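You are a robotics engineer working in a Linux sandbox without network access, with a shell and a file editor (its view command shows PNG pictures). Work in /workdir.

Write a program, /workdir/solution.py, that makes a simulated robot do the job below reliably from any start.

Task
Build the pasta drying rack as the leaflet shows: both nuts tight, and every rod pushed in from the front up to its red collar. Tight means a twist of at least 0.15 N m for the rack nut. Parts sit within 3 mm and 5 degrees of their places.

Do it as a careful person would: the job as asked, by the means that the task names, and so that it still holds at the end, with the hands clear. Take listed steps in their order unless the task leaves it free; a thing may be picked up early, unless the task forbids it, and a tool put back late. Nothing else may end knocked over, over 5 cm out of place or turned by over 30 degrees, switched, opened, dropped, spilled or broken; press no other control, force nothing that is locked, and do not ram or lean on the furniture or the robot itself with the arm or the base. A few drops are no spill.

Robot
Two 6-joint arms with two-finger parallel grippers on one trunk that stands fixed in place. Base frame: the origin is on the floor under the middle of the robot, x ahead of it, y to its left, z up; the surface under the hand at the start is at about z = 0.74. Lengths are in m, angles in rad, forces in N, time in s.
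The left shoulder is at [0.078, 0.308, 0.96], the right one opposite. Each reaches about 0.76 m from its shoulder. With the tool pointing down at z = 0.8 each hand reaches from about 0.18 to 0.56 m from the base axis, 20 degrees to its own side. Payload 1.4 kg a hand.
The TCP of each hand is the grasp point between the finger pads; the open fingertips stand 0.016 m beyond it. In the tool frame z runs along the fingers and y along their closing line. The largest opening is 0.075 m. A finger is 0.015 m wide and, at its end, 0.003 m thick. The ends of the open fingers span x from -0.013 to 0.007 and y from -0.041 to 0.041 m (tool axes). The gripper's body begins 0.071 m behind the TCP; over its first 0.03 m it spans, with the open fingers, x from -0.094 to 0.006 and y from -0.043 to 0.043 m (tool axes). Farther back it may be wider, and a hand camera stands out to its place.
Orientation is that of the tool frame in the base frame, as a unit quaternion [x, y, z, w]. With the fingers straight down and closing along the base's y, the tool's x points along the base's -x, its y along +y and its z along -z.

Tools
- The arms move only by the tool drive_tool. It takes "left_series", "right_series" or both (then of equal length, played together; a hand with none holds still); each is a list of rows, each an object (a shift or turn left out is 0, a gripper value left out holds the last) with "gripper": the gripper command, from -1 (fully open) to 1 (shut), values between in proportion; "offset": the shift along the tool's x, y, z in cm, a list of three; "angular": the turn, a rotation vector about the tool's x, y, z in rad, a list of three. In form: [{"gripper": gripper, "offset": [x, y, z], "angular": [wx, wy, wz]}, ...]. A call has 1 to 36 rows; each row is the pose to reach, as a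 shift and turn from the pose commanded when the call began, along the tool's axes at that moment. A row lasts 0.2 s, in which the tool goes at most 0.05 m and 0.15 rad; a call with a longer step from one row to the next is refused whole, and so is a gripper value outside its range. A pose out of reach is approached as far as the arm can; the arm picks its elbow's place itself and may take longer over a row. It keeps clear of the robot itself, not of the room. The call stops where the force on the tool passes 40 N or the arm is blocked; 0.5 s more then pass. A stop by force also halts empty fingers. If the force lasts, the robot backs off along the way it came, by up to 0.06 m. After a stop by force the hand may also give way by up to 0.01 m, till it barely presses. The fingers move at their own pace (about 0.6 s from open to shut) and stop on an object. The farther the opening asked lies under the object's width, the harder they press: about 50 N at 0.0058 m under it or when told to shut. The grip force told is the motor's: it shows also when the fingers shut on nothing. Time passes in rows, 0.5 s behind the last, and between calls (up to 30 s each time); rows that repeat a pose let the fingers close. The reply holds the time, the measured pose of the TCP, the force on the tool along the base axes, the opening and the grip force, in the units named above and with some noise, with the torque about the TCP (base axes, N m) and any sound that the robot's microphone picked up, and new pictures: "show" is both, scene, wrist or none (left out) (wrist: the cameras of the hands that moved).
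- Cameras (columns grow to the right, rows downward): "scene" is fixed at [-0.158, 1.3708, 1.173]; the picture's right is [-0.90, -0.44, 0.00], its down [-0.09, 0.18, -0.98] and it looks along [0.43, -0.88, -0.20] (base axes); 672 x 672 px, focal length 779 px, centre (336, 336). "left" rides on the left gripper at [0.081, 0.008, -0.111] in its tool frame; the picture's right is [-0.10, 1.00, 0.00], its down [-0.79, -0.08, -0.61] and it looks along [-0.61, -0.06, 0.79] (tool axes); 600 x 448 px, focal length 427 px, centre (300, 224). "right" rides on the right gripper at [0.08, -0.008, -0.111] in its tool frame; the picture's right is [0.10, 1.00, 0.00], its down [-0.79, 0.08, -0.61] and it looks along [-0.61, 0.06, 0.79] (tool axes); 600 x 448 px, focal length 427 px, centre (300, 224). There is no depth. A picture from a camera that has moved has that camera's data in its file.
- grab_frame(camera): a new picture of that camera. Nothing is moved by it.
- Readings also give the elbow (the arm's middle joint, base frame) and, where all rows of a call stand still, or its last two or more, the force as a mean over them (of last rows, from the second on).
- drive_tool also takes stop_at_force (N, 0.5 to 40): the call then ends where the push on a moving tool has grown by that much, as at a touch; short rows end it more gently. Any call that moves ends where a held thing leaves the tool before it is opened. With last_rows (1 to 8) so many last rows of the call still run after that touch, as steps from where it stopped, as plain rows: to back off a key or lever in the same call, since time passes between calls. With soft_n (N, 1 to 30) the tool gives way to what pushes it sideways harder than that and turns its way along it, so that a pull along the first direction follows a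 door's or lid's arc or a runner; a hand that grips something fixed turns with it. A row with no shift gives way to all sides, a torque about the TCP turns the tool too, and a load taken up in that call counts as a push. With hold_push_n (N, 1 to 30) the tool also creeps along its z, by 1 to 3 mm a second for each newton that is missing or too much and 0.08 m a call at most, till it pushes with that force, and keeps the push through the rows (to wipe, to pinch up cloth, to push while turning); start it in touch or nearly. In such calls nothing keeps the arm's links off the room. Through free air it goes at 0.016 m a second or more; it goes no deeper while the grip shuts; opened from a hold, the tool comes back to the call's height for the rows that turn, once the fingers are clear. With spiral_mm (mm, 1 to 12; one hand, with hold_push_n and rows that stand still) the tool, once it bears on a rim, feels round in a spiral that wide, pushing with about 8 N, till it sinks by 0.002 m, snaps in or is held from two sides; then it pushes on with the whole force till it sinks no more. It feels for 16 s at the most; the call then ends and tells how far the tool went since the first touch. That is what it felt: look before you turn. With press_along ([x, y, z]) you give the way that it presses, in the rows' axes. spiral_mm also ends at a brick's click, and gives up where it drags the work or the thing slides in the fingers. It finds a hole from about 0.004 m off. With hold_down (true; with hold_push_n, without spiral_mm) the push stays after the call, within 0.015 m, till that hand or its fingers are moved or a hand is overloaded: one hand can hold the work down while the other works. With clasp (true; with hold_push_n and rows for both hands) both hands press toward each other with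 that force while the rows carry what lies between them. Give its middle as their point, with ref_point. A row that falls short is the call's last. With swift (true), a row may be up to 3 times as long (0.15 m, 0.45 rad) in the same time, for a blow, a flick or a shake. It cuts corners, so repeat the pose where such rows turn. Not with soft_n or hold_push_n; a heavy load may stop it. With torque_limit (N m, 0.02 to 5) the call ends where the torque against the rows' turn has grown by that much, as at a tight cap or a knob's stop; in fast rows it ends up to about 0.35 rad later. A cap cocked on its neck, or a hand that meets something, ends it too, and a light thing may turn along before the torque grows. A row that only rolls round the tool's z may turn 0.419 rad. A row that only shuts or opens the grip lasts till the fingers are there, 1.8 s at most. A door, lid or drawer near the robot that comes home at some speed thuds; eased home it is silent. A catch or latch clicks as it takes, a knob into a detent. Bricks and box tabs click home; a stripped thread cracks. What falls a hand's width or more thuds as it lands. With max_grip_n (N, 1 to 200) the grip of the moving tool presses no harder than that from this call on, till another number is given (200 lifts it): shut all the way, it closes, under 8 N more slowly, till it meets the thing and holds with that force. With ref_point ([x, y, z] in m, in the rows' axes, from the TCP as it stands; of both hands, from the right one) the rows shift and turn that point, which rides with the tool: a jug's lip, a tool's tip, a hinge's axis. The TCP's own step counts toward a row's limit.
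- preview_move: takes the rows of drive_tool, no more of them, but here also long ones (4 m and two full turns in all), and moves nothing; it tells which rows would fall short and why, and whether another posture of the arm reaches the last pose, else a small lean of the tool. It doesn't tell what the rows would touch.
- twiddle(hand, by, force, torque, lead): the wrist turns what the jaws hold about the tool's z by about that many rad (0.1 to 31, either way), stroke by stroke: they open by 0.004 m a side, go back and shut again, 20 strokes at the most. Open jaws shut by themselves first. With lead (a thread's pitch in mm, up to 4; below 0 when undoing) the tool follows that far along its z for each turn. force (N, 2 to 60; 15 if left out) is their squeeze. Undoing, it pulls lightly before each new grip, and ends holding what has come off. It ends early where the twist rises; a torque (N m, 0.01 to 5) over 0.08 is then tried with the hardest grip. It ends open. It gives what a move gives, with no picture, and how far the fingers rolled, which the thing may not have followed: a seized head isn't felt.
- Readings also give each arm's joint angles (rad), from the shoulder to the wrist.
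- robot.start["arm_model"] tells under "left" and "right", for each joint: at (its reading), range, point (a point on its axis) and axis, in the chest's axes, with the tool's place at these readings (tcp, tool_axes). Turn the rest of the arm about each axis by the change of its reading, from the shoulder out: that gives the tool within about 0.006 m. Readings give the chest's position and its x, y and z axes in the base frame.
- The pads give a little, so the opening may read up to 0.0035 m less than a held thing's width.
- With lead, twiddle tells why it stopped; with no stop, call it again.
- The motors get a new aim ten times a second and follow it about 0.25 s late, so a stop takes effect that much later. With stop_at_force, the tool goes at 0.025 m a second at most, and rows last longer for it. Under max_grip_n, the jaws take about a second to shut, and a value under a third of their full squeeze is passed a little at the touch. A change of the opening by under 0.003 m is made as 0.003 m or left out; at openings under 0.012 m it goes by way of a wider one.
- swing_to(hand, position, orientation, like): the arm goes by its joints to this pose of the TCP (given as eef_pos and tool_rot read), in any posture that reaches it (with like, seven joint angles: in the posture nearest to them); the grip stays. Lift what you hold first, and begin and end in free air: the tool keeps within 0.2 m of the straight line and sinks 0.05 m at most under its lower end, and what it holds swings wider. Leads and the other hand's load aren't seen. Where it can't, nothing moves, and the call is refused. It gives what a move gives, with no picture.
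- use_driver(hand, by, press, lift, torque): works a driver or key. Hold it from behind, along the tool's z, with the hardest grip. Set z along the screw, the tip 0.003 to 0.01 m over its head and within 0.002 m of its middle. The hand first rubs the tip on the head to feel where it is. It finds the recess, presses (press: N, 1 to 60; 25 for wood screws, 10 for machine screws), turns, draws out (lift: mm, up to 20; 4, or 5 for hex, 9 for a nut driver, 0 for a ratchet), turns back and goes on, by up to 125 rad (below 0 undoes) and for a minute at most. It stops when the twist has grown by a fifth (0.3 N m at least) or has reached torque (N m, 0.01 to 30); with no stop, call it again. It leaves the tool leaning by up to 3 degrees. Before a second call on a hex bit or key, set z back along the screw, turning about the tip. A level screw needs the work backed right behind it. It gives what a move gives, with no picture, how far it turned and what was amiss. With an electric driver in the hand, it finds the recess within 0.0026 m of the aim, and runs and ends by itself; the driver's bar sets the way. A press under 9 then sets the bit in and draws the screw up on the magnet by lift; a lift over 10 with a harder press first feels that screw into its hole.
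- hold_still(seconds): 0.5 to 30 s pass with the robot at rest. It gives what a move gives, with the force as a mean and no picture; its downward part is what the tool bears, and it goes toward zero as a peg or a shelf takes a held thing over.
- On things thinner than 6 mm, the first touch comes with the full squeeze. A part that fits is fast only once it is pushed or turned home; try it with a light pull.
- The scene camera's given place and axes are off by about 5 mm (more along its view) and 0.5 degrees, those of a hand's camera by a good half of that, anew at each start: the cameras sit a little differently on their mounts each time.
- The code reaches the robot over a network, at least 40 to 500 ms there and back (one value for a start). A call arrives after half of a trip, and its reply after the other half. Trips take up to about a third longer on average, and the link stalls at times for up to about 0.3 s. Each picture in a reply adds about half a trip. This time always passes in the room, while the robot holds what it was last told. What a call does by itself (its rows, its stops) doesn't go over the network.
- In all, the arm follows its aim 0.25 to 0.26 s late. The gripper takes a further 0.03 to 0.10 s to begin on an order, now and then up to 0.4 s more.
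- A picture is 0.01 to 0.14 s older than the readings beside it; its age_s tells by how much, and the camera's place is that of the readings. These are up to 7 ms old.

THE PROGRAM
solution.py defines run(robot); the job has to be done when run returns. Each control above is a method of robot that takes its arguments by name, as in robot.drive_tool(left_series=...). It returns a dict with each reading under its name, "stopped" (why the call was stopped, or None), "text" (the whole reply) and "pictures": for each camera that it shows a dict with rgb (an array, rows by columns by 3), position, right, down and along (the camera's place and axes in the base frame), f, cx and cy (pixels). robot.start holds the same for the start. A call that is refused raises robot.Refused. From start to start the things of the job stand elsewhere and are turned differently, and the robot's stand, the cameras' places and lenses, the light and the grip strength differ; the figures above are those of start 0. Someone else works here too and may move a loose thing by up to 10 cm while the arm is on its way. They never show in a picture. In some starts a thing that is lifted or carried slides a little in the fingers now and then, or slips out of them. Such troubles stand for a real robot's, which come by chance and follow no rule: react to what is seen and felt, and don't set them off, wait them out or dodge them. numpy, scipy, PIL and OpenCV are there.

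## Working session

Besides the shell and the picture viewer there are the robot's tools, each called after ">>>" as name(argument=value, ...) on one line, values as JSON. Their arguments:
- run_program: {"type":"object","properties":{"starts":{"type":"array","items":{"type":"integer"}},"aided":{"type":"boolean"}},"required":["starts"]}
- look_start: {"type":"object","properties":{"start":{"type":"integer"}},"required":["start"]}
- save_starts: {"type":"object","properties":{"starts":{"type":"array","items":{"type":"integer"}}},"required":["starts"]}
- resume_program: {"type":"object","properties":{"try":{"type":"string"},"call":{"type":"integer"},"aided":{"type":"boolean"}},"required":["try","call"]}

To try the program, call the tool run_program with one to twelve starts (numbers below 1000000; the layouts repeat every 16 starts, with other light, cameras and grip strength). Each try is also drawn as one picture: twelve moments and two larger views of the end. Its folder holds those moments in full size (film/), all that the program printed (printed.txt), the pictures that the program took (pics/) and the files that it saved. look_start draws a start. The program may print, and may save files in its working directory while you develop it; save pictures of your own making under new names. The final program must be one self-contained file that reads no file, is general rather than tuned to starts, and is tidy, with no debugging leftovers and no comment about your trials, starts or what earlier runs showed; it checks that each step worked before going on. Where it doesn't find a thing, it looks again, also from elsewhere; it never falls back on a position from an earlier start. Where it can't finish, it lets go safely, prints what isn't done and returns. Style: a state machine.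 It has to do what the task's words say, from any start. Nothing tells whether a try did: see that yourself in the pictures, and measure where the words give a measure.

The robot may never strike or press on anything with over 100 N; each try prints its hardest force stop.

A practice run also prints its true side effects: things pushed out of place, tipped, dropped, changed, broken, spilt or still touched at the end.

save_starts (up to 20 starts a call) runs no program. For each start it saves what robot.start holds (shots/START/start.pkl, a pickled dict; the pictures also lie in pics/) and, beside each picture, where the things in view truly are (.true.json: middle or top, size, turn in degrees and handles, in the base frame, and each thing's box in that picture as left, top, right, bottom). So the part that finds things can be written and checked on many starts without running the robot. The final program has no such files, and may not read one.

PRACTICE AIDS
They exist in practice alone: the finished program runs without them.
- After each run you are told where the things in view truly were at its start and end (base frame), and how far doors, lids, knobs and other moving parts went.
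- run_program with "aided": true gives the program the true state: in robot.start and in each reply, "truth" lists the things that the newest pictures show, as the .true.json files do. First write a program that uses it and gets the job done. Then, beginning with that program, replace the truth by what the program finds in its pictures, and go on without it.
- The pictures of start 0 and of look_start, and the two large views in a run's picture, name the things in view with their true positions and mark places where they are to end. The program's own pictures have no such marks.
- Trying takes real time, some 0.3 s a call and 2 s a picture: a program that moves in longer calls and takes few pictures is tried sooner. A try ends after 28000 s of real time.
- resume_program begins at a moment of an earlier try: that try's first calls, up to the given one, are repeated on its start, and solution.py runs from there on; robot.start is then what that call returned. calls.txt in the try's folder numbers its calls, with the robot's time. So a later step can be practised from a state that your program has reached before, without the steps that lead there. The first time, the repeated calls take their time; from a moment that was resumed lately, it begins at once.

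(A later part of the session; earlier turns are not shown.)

```bash
cd /workdir; cat dev/build.sh; ls runs | tail -30
```

```text
#!/bin/bash
# build.sh final | dev [extra files]
cd /workdir
if [ "$1" = final ]; then cat src/*.py > solution.py; else shift; cat src/*.py dev/devwrap.py "$@" > solution.py; fi
python3 -m py_compile solution.py && wc -l solution.py
024_start58
024_start60
024_start61
024_start62
024_start63
025_start64
025_start65
025_start66
025_start67
025_start68
025_start69
025_start70
025_start71
025_start72
025_start73
026_start64
026_start67
027_start74
027_start75
027_start76
027_start77
027_start78
027_start79
027_start80
027_start81
027_start82
027_start83
027_start85
027_start87
028_start0
```

```bash
cd /workdir; cat src/60_skills.py
```

```text
# ---------------------------------------------------------------- grips

# frame: the tool's pose in the part's axes; width: of the part there; opening: of the fingers on the way in.
Grip = namedtuple("Grip", "frame width opening cost")
BACK, LIFT = pose((0, 0, -0.05)), 0.036 * EZ


def grips_of(kind):
    """The ways to hold a part, each for one of its symmetric poses. The dear ones are for parts that have fallen."""
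    if kind == "post":
        spots = [(POST_LENGTH - 0.02, 35, 0), (POST_LENGTH - 0.018, 25, 0.2), (POST_LENGTH - 0.025, 47, 0.2),
                 (POST_LENGTH - 0.03, 62, 0.6), (POST_LENGTH - 0.04, 80, 1.2), (0.12, 70, 1.5), (0.09, 90, 2),
                 (0.08, 115, 2.5), (0.05, 90, 3), (0.1, -90, 3), (0.12, -65, 3), (0.08, -115, 3)]
        return [Grip(pose(height * EZ, hand_axes(0, pitch * DEG)) @ pose(-shallow * EZ), POST_SIDE, 0.06 - 2 * shallow,
                     cost + 200 * shallow) for height, pitch, cost in spots for shallow in (0, 0.008)[:1 + (cost > 0.5)]]
    if kind == "beam":
        level = [Grip(pose(place * EX, hand_axes((yaw - 90) * DEG, np.pi / 2, roll * DEG)) @ pose(-shallow * EZ),
                      BEAM_SIZE[2], 0.06, abs(yaw) / 100 + 20 * abs(place) + 400 * shallow)
                 for place in (0, -0.038, 0.038) for yaw in (0, -15, 15, -30, 30) for roll in (-90, 90)
                 for shallow in (0, 0.006)[:1 + (abs(yaw) < 20)]]
        above = [Grip(pose(rotation=turn(tip * DEG * EX))
                      @ pose((place, 0, 0.007 + abs(lean) / 15000 + abs(tip) / 2700), hand_axes(0, lean * DEG)),
                      BEAM_SIZE[1], 0.048 if tip else 0.06, abs(lean - 10) / 40 + abs(tip) / 8 + 6 * abs(place))
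                 for place in (-0.065, 0.04) for lean in (15, 0, 30, -15) for tip in (0, -12, 12, -22, 22)]
        return level + above
    if kind == "nut":
        return [Grip(pose((0, 0, 0.012), hand_axes(0, pitch * DEG)) @ pose((0.002, 0, -0.0095)), 2 * NUT_RADIUS, 0.045,
                     abs(pitch - 22) / 30 + 3 * (abs(pitch) > 45))
                for pitch in (0, 12, 25, 32, 38, 58, 70, 90, 120, -60, -90, -130, 180)]
    return [Grip(pose((place, 0, height), hand_axes(0, pitch * DEG)), 2 * ROD_RADIUS, 0.021, abs(pitch - 30) / 30 + cost)
            for place, height, cost in ((-0.042, 0.005, 0), (0.05, 0.005, 1.5), (-0.042, 0.0115, 2), (0.05, 0.0135, 3.5),
                                        (-0.085, 0.0115, 4)) for pitch in (30, 15, 42, 0, -20)]


def clasped(kind, frame):
    """How a part at this pose in the tool's axes lies once the fingers have shut: square between them."""
    axis = frame[:3, LONG_AXIS[kind]]
    normal = unit(EY - axis * axis[1])
    if kind in ("post", "beam"):
        normal = max(np.vstack([frame[:3, :3].T, -frame[:3, :3].T]), key=lambda face: face[1])
    pivot = frame[:3, 3] - axis * (axis @ frame[:3, 3])
    return shifted(turned(frame, unit(cross(normal, EY)) * np.arccos(min(1, normal[1])), pivot), -pivot[1] * EY)


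def symmetries_of(kind):
    if kind == "beam":
        return [pose(rotation=turn(np.pi * axis)) for axis in (0 * EX, EZ, EX, EY)]
    axis, count = {"post": (EZ, 4), "nut": (EZ, 18), "rod": (EX, 12)}[kind]
    return [pose(rotation=turn(2 * np.pi * k / count * axis)) for k in range(count)]


def rests_of(kind):
    """The poses in which a part stays on a level top, against a frame on that top."""
    if kind == "post":
        return [pose((-POST_LENGTH / 2, 0, POST_SIDE / 2), turn(np.pi / 2 * EY))]
    if kind == "beam":
        return [pose(BEAM_SIZE[2] / 2 * EZ), pose(BEAM_SIZE[1] / 2 * EZ, turn(np.pi / 2 * EX))]
    if kind == "nut":
        return [np.eye(4), pose((0, 0, NUT_RADIUS), turn(np.pi / 2 * EY))]
    slope = (COLLAR_RADIUS - ROD_RADIUS) / (ROD_HALF - COLLAR_FRONT)
    return [pose((COLLAR_RADIUS + slope * COLLAR_FRONT) * EZ, turn(slope * EY))]


# ---------------------------------------------------------------- moving, looking, taking

# Standard deviations along and about the world's axes or, for a part in a hand, the tool's.
LYING = np.array([0.004, 0.004, 0.0001, 0.0002, 0.0002, 2 * DEG])
STANDING = np.array([0.004, 0.004, 0.0005, 0.005, 0.005, DEG])
SLIDE = np.array([0.0003] * 3 + [0.004] * 3)
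SLIP = np.array([0.002, 0.0004, 0.002, 0.005, 0.025, 0.005])
NUDGED = np.array([0.0002, 0.0002, 0, 0, 0, 0.001])
STRAY = np.array([0.006] * 3 + [0.06] * 3)
STILL = np.zeros(6)


class Bench:
    """The skills that the steps of the job are made of."""
    # Poses of the left hand: TCP, then yaw, pitch and roll in degrees. The right hand mirrors them.
    HOME = ((0.25, 0.47, 1.0), 15, 10, 0)
    FIRST_VIEWS = [((0.30, 0.45, 0.98), 10, 10, -60), ((0.30, 0.38, 0.93), 10, 15, 0), ((0.27, 0.30, 0.90), -10, 0, 0),
                   ((0.29, 0.28, 0.945), -40, 50, 0), ((0.33, 0.18, 1.0), -30, 40, 40), ((0.30, 0.12, 1.02), -50, 45, -50),
                   ((0.28, 0.15, 0.97), -10, 10, 0), ((0.27, 0.30, 0.98), -35, 15, 0)]

    def __init__(self, robot):
        self.robot = robot
        self.world = World(robot)
        self.arms = list(self.world.arms.values())
        self.base, self.beam, self.rest = (self.world.all(kind)[0] for kind in ("base", "beam", "rest"))
        self.posts, self.nuts, self.rods = (self.world.all(kind) for kind in ("post", "nut", "rod"))
        self.homes = {arm: self.posture(arm, self.HOME) for arm in self.arms}
        self.random = np.random.default_rng(0)
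        self.first_poses = {}
        self.troubles = 0

    def whim(self):
        """Noise on the costs, so that what has just failed is tried in another way."""
        return self.random.uniform(0, 0.6 * self.troubles)

    # ---- motion

    @staticmethod
    def posture(arm, view, shift=0.0):
        (x, y, z), yaw, pitch, roll = view
        axes = hand_axes(arm.sign * yaw * DEG, pitch * DEG, arm.sign * roll * DEG)
        return arm.solve(shifted(pose((x, arm.sign * y, z), axes), shift))

    def held(self, arm):
        return next((part for part in self.world.known() if part.parent is arm), None)

    def feel_hold(self, arm):
        part = self.held(arm)
        if part and arm.opening < 0.5 * arm.grip.width:
            self.world.lose(part)
            arm.load = 0
            raise Setback("the %s slipped out of the %s hand" % (part.kind, arm.side))

    def follow(self, arm, path, opening=None, pace=1.0, push=0.0):
        if path is None:
            raise Setback("the %s arm finds no way to a pose" % arm.side)
        stopped = arm.drive(path, opening, pace, push)
        self.feel_hold(arm)
        if stopped:
            raise Setback("the %s arm was stopped: %s" % (arm.side, stopped))

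    def travel(self, arm, path, opening):
        """Follows a path through free air, and makes sure of its end."""
        self.follow(arm, path, opening)
        if np.abs(arm.joints - path[-1]).max() > 0.06:
            dbg('re-anchor', mm(arm.joints - path[-1]))
            arm.command = arm.joints.copy()
            self.follow(arm, Space(self.world, arm).route(path[-1]))

    def go(self, arm, joints, opening=None):
        """Goes to a posture by a free way."""
        if joints is None:
            raise Setback("a pose is out of the %s arm's reach" % arm.side)
        if opening is not None and opening < arm.opening - 0.006:
            arm.set_fingers(opening)
        path = Space(self.world, arm, opening=opening).route(joints)
        if path is None and self.is_idle(arm.partner):
            self.travel(arm.partner, Space(self.world, arm.partner).route(self.homes[arm.partner]), None)
            path = Space(self.world, arm, opening=opening).route(joints)
        self.travel(arm, path, opening)

    def glide(self, arm, *goals, pace=0.6, push=0.0):
        """Goes in straight lines."""
        self.follow(arm, arm.line(goals), pace=pace, push=push)

    def feed(self, arm, goal, way, point, limit, step=0.006):
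        """Works the tool to goal along way, pushing harder while it does not get on. Returns what is left."""
        force, left = 0.0, np.inf
        while force <= limit:
            now = (goal[:3, 3] - arm.tool()[:3, 3]) @ way
            dbg('   feed left', mm(now), 'force', force, arm.force)
            if now < 0.0005:
                break
            force += 2.5 if now > left - 0.25 * step else 0
            left = now
            joints = arm.solve(shifted(goal, -way * max(0, left - step)), arm.joints, margin=0.01)
            if joints is None or arm.lean(joints, force * way, point, 2):
                break
        self.feel_hold(arm)
        return (goal[:3, 3] - arm.tool()[:3, 3]) @ way

    def withdraw(self, arm):
        """Takes a hand that is at work straight back to where it can move freely."""
        goal, arm.retreat = arm.retreat, None
        if goal is not None:
            self.glide(arm, goal, pace=0.5)

    def is_idle(self, arm):
        return self.held(arm) is None and arm.retreat is None

    def park(self, arm):
        if np.abs(arm.joints - self.homes[arm]).max() > 0.1:
            self.go(arm, self.homes[arm], None if self.held(arm) else MAX_OPENING)

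    def make_room(self, arm, postures):
        postures = [joints for joints in postures if joints is not None]
        if postures and self.is_idle(arm.partner) and Space(self.world, arm).partner_gap(postures) < 0.03:
            self.park(arm.partner)

    @staticmethod
    def reach(space, tools, least=0.001):
        """A cost for their awkwardness and the postures for a run of tool poses, or None."""
        postures, limits = [], space.arm.limits
        for tool in tools:
            postures.append(space.arm.solve(tool, postures[-1] if postures else None, margin=0.04 + 5 * least))
            if postures[-1] is None:
                return None
        if not all(space.gap(joints) > least for joints in postures):
            return None
        slack = np.minimum(postures - limits[:, 0], limits[:, 1] - postures).min(0)
        return float(np.maximum(0, [0.3, 0.3, 0.4, 0.25, 0.5, 0.3] - slack).sum() * 4), postures

    def room(self, arm, opening=None, carried=(), ignore=()):
        """The space as it will be with the other arm parked."""
        others = [part for part in self.world.known() if part.is_held()]
        return Space(self.world, arm, list(ignore) + others, list(carried), opening, self.homes[arm.partner])

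    def is_clear(self, part, frame, least):
        """Whether a part that lies there is clear of the others, and of the cradles that the rods came in."""
        others = [apply(self.world.where(other), other.cloud) for other in self.world.known() if other is not part]
        others += [apply(shifted(place, side * EY), other.cloud) for other, place in self.first_poses.items()
                   if other.kind == "rod" for side in (-0.018, 0.018)]
        return all(solid.distance(apply(inverse(frame @ solid.frame), np.vstack(others))).min() > least
                   for solid in part.solids)

    # ---- looking

    def watch(self, arm, target, postures=(), elevation=30, distance=0.22, facing=None):
        """Takes a picture of a place, from the side of facing if that can be, clear of the other arm's postures."""
        world = self.world
        spaces = [Space(world, arm, opening=0.07, partner_at=joints) for joints in [None, *postures]]
        near = heading(arm.points[0] - target)
        wanted = near if facing is None else heading(facing)
        views = itertools.product(near + np.arange(-100, 101, 12.5) * DEG, (10, 22, 35, 50, 65), (0, 0.05, 0.11, 0.19))
        views = sorted(views, key=lambda view: abs(wrap(view[0] - wanted)) * 1.5 + abs(view[1] - elevation) / 20
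                       + view[2] / 0.08 + self.whim())
        for apart, (azimuth, rise, farther) in itertools.product((0.039, 0.028), views):
            eye = target + (distance + farther) * (turn(azimuth * EZ) @ turn(-rise * DEG * EY))[:, 0]
            axes = hand_axes(azimuth + np.pi, (62 - rise) * DEG)
            joints = arm.solve(pose(eye - axes @ arm.seat[:3, 3], axes), margin=0.06)
            if joints is None or np.abs(joints - arm.joints).max() < 0.1 or not spaces[0].in_sight(eye, target):
                continue
            is_free = all(space.gap(joints) > 0.018 and space.partner_gap([joints]) > apart for space in spaces)
            path = is_free and spaces[0].route(joints)
            if path:
                dbg('watch', arm.side, 'off', dg(wrap(azimuth - wanted)), 'rise', rise, farther)
                self.travel(arm, path, 0.07)
                return world.look(arm.side)
        return None

    def track(self, camera, spreads, least=0.45):
        """Looks, allowing that some parts have shifted by their spreads, or by much more if they fit badly."""
        world = self.world
        picture = world.grab(camera)
        for part, spread in spreads.items():
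            world.loosen(part, spread)
        world.update(picture)
        for part in spreads:
            if part.seen.is_amiss(least):
                world.recover(picture, part)

    def find_base(self, plan):
        reachable = np.array(list(itertools.product(np.arange(0.25, 0.65, 0.005), np.arange(-0.3, 0.3, 0.005))))
        score, place, yaw = plan.bar(plan.evidence(["brown"], [TABLE + 0.024])[0], *BASE_SIZE[:2], reachable)
        dbg('base', score, place)
        if score < 0.5:
            raise Setback("the base is not to be seen")
        yaw = np.pi / 2 + wrap(yaw - np.pi / 2, np.pi)
        self.world.put(self.base, flat(*place, TABLE + BASE_SIZE[2] / 2, yaw), LYING * [5, 5, 1, 1, 1, 2])

    def admit(self, kind, guesses, spread, pictures):
        """Puts a missing part at the best of the guesses, if its outline is there and is not that of a known one."""
        world, options = self.world, []
        part = next((part for part in world.all(kind) if part.frame is None), None)
        others = [world.where(other)[:3, 3] for other in world.all(kind) if other.frame is not None]

        def is_new(frame):
            return all(norm(other - frame[:3, 3]) > (0.012 if kind == "rod" else 0.02) for other in others)

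        for guess in filter(is_new, guesses) if part else ():
            tally, frame = world.trial(part, guess, spread, pictures)
            dbg('admit', kind, mm(frame[:3, 3]), frame[:3, LONG_AXIS.get(kind, 0)].round(2), tuple(tally))
            if tally.share() > 0.45 and is_new(frame):
                options.append((-tally.score(), frame))
        if options:
            world.put(part, cheapest(options)[1], spread)
        return bool(options)

    def find_parts(self, plan):
        """Finds the parts as they are laid out: in their holders, or on the table."""
        missing = {part.kind for part in self.world.parts if part.frame is None}
        if "post" in missing:
            layers = plan.evidence(["wood"], TABLE + np.array([0.04, 0.065, 0.09, 0.13, 0.17]))
            for a, b in itertools.combinations(plan.spots((layers.min(0) + layers.mean(0)) / 2, 0.012, 0.2)[:4], 2):
                if abs(norm(a - b) - 0.18) < 0.02:
< truncated lines 281-319 >
...        world.fit_seat(arm, [picture for picture in pictures if picture.camera == arm.side])
        self.find_base(Map(pictures))
        world.calibrate(pictures, 60)
        for widest in (15, 8):
            self.find_parts(Map(pictures))
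            world.calibrate(pictures, widest)
        return pictures

    def explore(self, pictures, around, count):
        """Adds pictures of the least seen places on the table near around, and yields after each."""
        places = np.array(list(itertools.product((0.2, 0.31, 0.42, 0.53, 0.62), np.arange(-0.55, 0.56, 0.11))))
        remote = np.linalg.norm(places[:, None] - np.array(around)[:, :2], axis=2).min(1) / 0.2
        for _ in range(count):
            best = np.argmin(Map(pictures).views(places) + remote)
            remote[best] += 1
            for arm in sorted(filter(self.is_idle, self.arms), key=lambda arm: -arm.sign * places[best, 1]):
                picture = self.watch(arm, np.r_[places[best], TABLE], elevation=65, distance=0.3)
                if picture:
                    pictures.append(picture)
                    yield
                    break

    def inspect(self, place, distance):
        """Pictures of a place from several sides."""
        pictures = []
        for arm in sorted(filter(self.is_idle, self.arms), key=lambda arm: norm(arm.points[0] - place)):
            if len(pictures) < 3:
                self.park(arm.partner)
                for swing, elevation in ((-50, 45), (50, 45), (0, 65))[:3 - len(pictures)]:
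                    facing = turn(swing * DEG * EZ) @ (arm.points[0] - place)
                    pictures += filter(None, [self.watch(arm, place, (), elevation, distance, facing)])
        return pictures

    def hunt(self, part):
        """Seeks a part that has been moved or has fallen, and may lie any way. Returns whether it was found."""
        world, pictures, tried = self.world, [self.world.look("scene")], []
        known = [solid.corners(world.where(other)) for other in world.known() if other.kind in MASS
                 and (other.kind == "nut") == (part.kind == "nut") for solid in other.solids]
        last = [] if part.last_pose is None else [part.last_pose]
        spread = STRAY * ([0.7, 0.7, 0.7, 3, 3, 3] if part.kind == "nut" else 1)

        def middle(frame):
            return apply(frame, part.cloud.mean(0))

        for _ in self.explore(pictures, [middle(frame) for frame in last or [world.where(self.base)]], 14):
            places = [middle(guesses[0]) for guesses in Map(pictures, known).leads(part.kind)]
            places = [place for place in list(map(middle, last)) * part.haunts + places
                      if all(norm(place - other) > 0.04 for other in tried)]
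            if places:
                tried.append(places[0])
                pictures += self.inspect(places[0], 0.2 if part.kind == "nut" else 0.28)
                near = [guess for guesses in Map(pictures, known).leads(part.kind) for guess in guesses
                        if norm(middle(guess) - places[0]) < 0.1]
                if self.admit(part.kind, near + last * part.haunts, spread, pictures[1:]):
                    world.cover = world.fit(pictures[1:], [part], world.cover, False, worth=0.1)
                    world.absorb()
                    return True
        return False

    # ---- taking and laying down

    def pick_options(self, part, frame, choices):
        """Those of the choices (cost, arm, grip) in which a part at frame can be taken, best first."""
        options, spaces = [], {}
        for cost, arm, grip in ranked(choices):
            if len(options) >= 4 and cost > ranked(options)[3][0]:
                break
            if (arm, grip.opening) not in spaces:
                spaces[arm, grip.opening] = self.room(arm, grip.opening, ignore=[part])
                spaces[arm, grip.opening].add(part, frame)
            for symmetry in symmetries_of(part.kind):
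                tool = frame @ symmetry @ grip.frame
                if tool[2, 2] > 0.1 or (part.kind != "beam" and abs(tool[2, 1]) > 0.3):
                    continue
                found = self.reach(spaces[arm, grip.opening], [tool, tool @ BACK])
                if found and arm.solve(shifted(tool, LIFT), found[1][0]) is not None:
                    options.append((cost + found[0] + self.whim(), arm, grip, symmetry))
        return ranked(options)

    def meet(self, giver, between):
        """A pose of the giver's tool, easy on both arms, with the other tool at between from it."""
        arms = giver, giver.partner
        place = self.random.uniform((0.27, -0.12, 0.88), (0.45, 0.12, 1.15))
        easy = np.concatenate([(0.6 * arm.sign, 0, 1.9, 0, np.pi / 2, 0) for arm in arms])
        easy += self.random.normal(0, 1, 12) * np.tile([0.2, 0.2, 0.2, 0.5, 0.4, 0.9], 2)
        joints, weights = easy.copy(), np.r_[[100] * 3, [30] * 3, [12] * 3, np.tile([1, 0.5, 1, 1, 1.5, 0.7], 2)]
        for _ in range(12):
            (first, *screws), (second, *others) = arms[0].nominal(joints[:6]), arms[1].nominal(joints[6:])
            goal = first @ between
            own, other = (np.hstack([cross(axes, frame[:3, 3] - points), axes]).T
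                          for frame, (points, axes) in ((goal, screws), (second, others)))
            slopes = np.vstack([np.hstack([-own, other]), np.hstack([0 * own, other])[:3], np.eye(12)])
            miss = np.r_[difference(goal, second), place - second[:3, 3], easy - joints]
            step = np.linalg.lstsq(slopes * weights[:, None], miss * weights, rcond=None)[0]
            joints += step / max(1, np.abs(step).max() / 0.6)
        return arms[0].nominal(joints[:6])[0]

    def plan_hand_over(self, giver, tool, grip_frame, part, choices):
        """Cost, a posture of the giver, whose tool is now so turned, and the grip and symmetry in which the
        other hand can take the part there in one of the choices. None if there is none."""
        taker, options = giver.partner, []
        pairs = [(cost, grip, symmetry, inverse(grip_frame) @ symmetry @ grip.frame)
                 for cost, arm, grip in ranked(choices) if arm is taker for symmetry in symmetries_of(part.kind)]
        pairs = [pair for pair in pairs if giver.hand_gap(pair[3], pair[1].opening) > 0.012]
        carrying = self.room(giver, carried=[(part, inverse(grip_frame))], opening=0.06)
        for count in range(600 if pairs else 0):
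            if len(options) >= 8 or (options and count > 150):
                break
            cost, grip, symmetry, between = pairs[int(len(pairs) * self.random.random() ** 2)]
            meeting = self.meet(giver, between)
            given = self.reach(carrying, [meeting, meeting @ BACK], 0.008)
            if given and carrying.gap(given[1][0]) > 0.02:
                space = Space(self.world, taker, [part], [], grip.opening, given[1][0])
                space.add(part, meeting @ inverse(grip_frame))
                taken = self.reach(space, [meeting @ between, meeting @ between @ BACK], 0.002)
                if taken:
                    swing = norm(difference(meeting, tool)[3:])
                    options.append((cost + given[0] + taken[0] + swing, given[1][0], grip, symmetry))
        dbg('hand-over options', len(pairs), len(options), count if pairs else None, [round(o[0], 2) for o in options])
        return cheapest(options)

    def confirm(self, arm, part):
        """Looks at a part that is about to be taken; it may have been moved."""
        in_hand = part.is_held()
        self.track(arm.side, {part: np.array([1, 1, 1, 5, 5, 5] if in_hand else [1, 1, 0, 0, 0, 5]) * 0.0005})
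        dbg('confirm', part.kind, tuple(part.seen))
        if part.seen.is_amiss(0.25):
            if not in_hand:
                self.world.lose(part)
            raise Setback("the %s is not where it was" % part.kind)

    def grasp(self, arm, part, grip, symmetry):
        """Shuts a hand on a part; the other hand lets go if it holds it."""
        world = self.world
        world.relabel(part, symmetry)

        def goal():
            return world.where(part) @ grip.frame

        postures = [arm.solve(goal() @ BACK), arm.solve(goal())]
        self.make_room(arm, postures)
        self.go(arm, postures[0], grip.opening)
        self.confirm(arm, part)
        arm.grip, arm.retreat = grip, goal() @ BACK
        self.glide(arm, goal() @ pose((0, 0, -0.025)))
        self.confirm(arm, part)
        self.glide(arm, goal() @ pose((0, 0, -0.015)), goal(), pace=0.4)
        arm.settle(goal(), close=0.0013, square=0.03, tries=3)
        width = arm.set_fingers(0)
        dbg('grasp', part.kind, arm.side, 'width', mm(width), 'miss', mm((inverse(goal()) @ arm.tool())[:3, 3]))
        if not -0.005 < width - grip.width < 0.009:
            raise Setback("the %s hand did not get hold of the %s" % (arm.side, part.kind))
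        giver, tool = part.parent, arm.tool()
        world.put(part, tool @ clasped(part.kind, inverse(tool) @ world.where(part)), [0.0012] * 3 + [0.02] * 3, arm)
        arm.load, arm.retreat = MASS[part.kind], None
        if isinstance(giver, Arm):
            self.let_go(giver)

    def check_hold(self, arm):
        """Finds how the held part lies in the fingers now."""
        self.feel_hold(arm)
        part = self.held(arm)
        self.track(arm.side, {part: SLIP}, 0.75)
        if part.seen.is_amiss():
            self.track("scene", {part: SLIP})
        if part.seen.is_amiss() and self.is_idle(arm.partner):
            if self.watch(arm.partner, self.world.where(part)[:3, 3], distance=0.3):
                self.track(arm.partner.side, {part: SLIP})
        if part.seen.is_amiss():
            raise Setback("the %s is not to be made out in the hand" % part.kind)

    def let_go(self, arm, retreat=None):
        arm.load, arm.retreat = 0, arm.tool() @ BACK if retreat is None else retreat
        arm.set_fingers(arm.grip.opening)
        self.withdraw(arm)

    def pick_up(self, part, finals, every):
        """Lifts a part in one of the final grips, or else in the one from which it is best handed over."""
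        frame = self.world.where(part)
        option, hand_over = cheapest(self.pick_options(part, frame, finals)), None
        if option is None:
            options = [option for arm in self.arms for option in
                       self.pick_options(part, frame, [choice for choice in every if choice[1] is arm])[:2]]
            if not options:
                raise Setback("the %s is out of reach" % part.kind)
            plans = [self.plan_hand_over(arm, frame @ symmetry @ grip.frame,
                                         inverse(clasped(part.kind, inverse(grip.frame))), part, finals)
                     for _, arm, grip, symmetry in options]
            option, hand_over = min(zip(options, plans), key=lambda pair: pair[0][0] + (pair[1] or [100])[0])
        cost, arm, grip, symmetry = option
        dbg('pick', part.kind, arm.side, 'cost %.2f' % cost, mm(grip.frame[:3, 3]), dg(np.arccos(-grip.frame[2, 2])))
        self.grasp(arm, part, grip, symmetry)
        arm.retreat = shifted(arm.tool(), LIFT)
        self.withdraw(arm)
        self.check_hold(arm)
        return hand_over

    def lay_down(self, arm, choices=()):
        """Lays the held part on a free spot among the others, where it is best taken in one of the choices."""
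        world, part, options = self.world, self.held(arm), []
        space = self.room(arm, arm.grip.opening)
        places = np.array([frame[:3, 3] for frame in self.first_poses.values()])
        poses = [rest @ symmetry for rest in rests_of(part.kind) for symmetry in symmetries_of(part.kind)]
        poses = [frame for frame in poses if (frame @ inverse(part.frame))[2, 2] < -0.4]
        for _ in range(2000 if poses else 0):
            x, y, _ = self.random.dirichlet([0.1] * len(places)) @ places
            frame = flat(x, y, TABLE, self.random.uniform(-np.pi, np.pi)) @ poses[self.random.integers(len(poses))]
            tool = frame @ inverse(part.frame)
            tips = np.vstack([apply(finger, hull.points) for finger, hull in arm.hand(tool, arm.grip.opening)])
            rise = max(0, TABLE + 0.003 - tips[:, 2].min())
            tool = shifted(tool, rise * EZ)
            found = (rise < 0.01 and self.is_clear(part, frame, 0.03)
                     and self.reach(space, [shifted(tool, 0.04 * EZ), tool, tool @ BACK], -0.003))
            if found:
                cost = found[0] + 100 * rise + (cheapest(self.pick_options(part, frame, choices)) or [100])[0]
                options.append((cost, found[1], frame, rise))
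            if len(options) >= 16:
                break
        if not options:
            raise Setback("there is no room to lay the %s down" % part.kind)
        cost, postures, frame, rise = cheapest(options)
        dbg('lay down', part.kind, mm(frame[:3, 3]), frame[:3, LONG_AXIS[part.kind]].round(2), cost, mm(rise))
        self.make_room(arm, postures)
        self.go(arm, postures[0])
        self.check_hold(arm)
        arm.retreat, goal = arm.tool(), shifted(frame, rise * EZ) @ inverse(part.frame)
        self.glide(arm, shifted(goal, 0.006 * EZ), pace=0.4)
        self.feed(arm, shifted(goal, -0.001 * EZ), -EZ, None, 2.5, 0.004)
        arm.relax()
        world.put(part, frame, LYING * [1, 1, 1, 1, 1, 3])
        self.let_go(arm)
        self.track(arm.side, {part: STILL})

    def fetch(self, part, plan):
        """Gets a part into a grip for which plan(arm, grip, least gap) finds a way to put it in, passing it
        from hand to hand or laying it down if need be. Returns the arm and that way."""
        every = [(grip.cost, arm, grip) for arm in self.arms for grip in grips_of(part.kind)]
        finals = [(cost + way[0], arm, grip) for cost, arm, grip in every for way in [plan(arm, grip, 0.003)] if way]
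        if not finals:
            raise Setback("neither arm can bring the %s to its place" % part.kind)
        for _ in range(6):
            hand_over = None if part.is_held() else self.pick_up(part, finals, every)
            arm, grip_frame = part.parent, inverse(part.frame)
            way = plan(arm, arm.grip._replace(frame=grip_frame), -0.002)
            if way:
                return arm, way
            hand_over = (hand_over or self.plan_hand_over(arm, arm.tool(), grip_frame, part, finals)
                         or self.plan_hand_over(arm, arm.tool(), grip_frame, part, every))
            if hand_over is None:
                self.lay_down(arm, finals + [(20 + cost, *choice) for cost, *choice in every])
                continue
            self.make_room(arm, hand_over[1:2])
            self.go(arm, hand_over[1])
            self.check_hold(arm)
            self.track("scene", {part: STILL})
            self.grasp(arm.partner, part, *hand_over[2:])
            self.check_hold(arm.partner)
        raise Setback("no grip on the %s lets it be put in" % part.kind)
```

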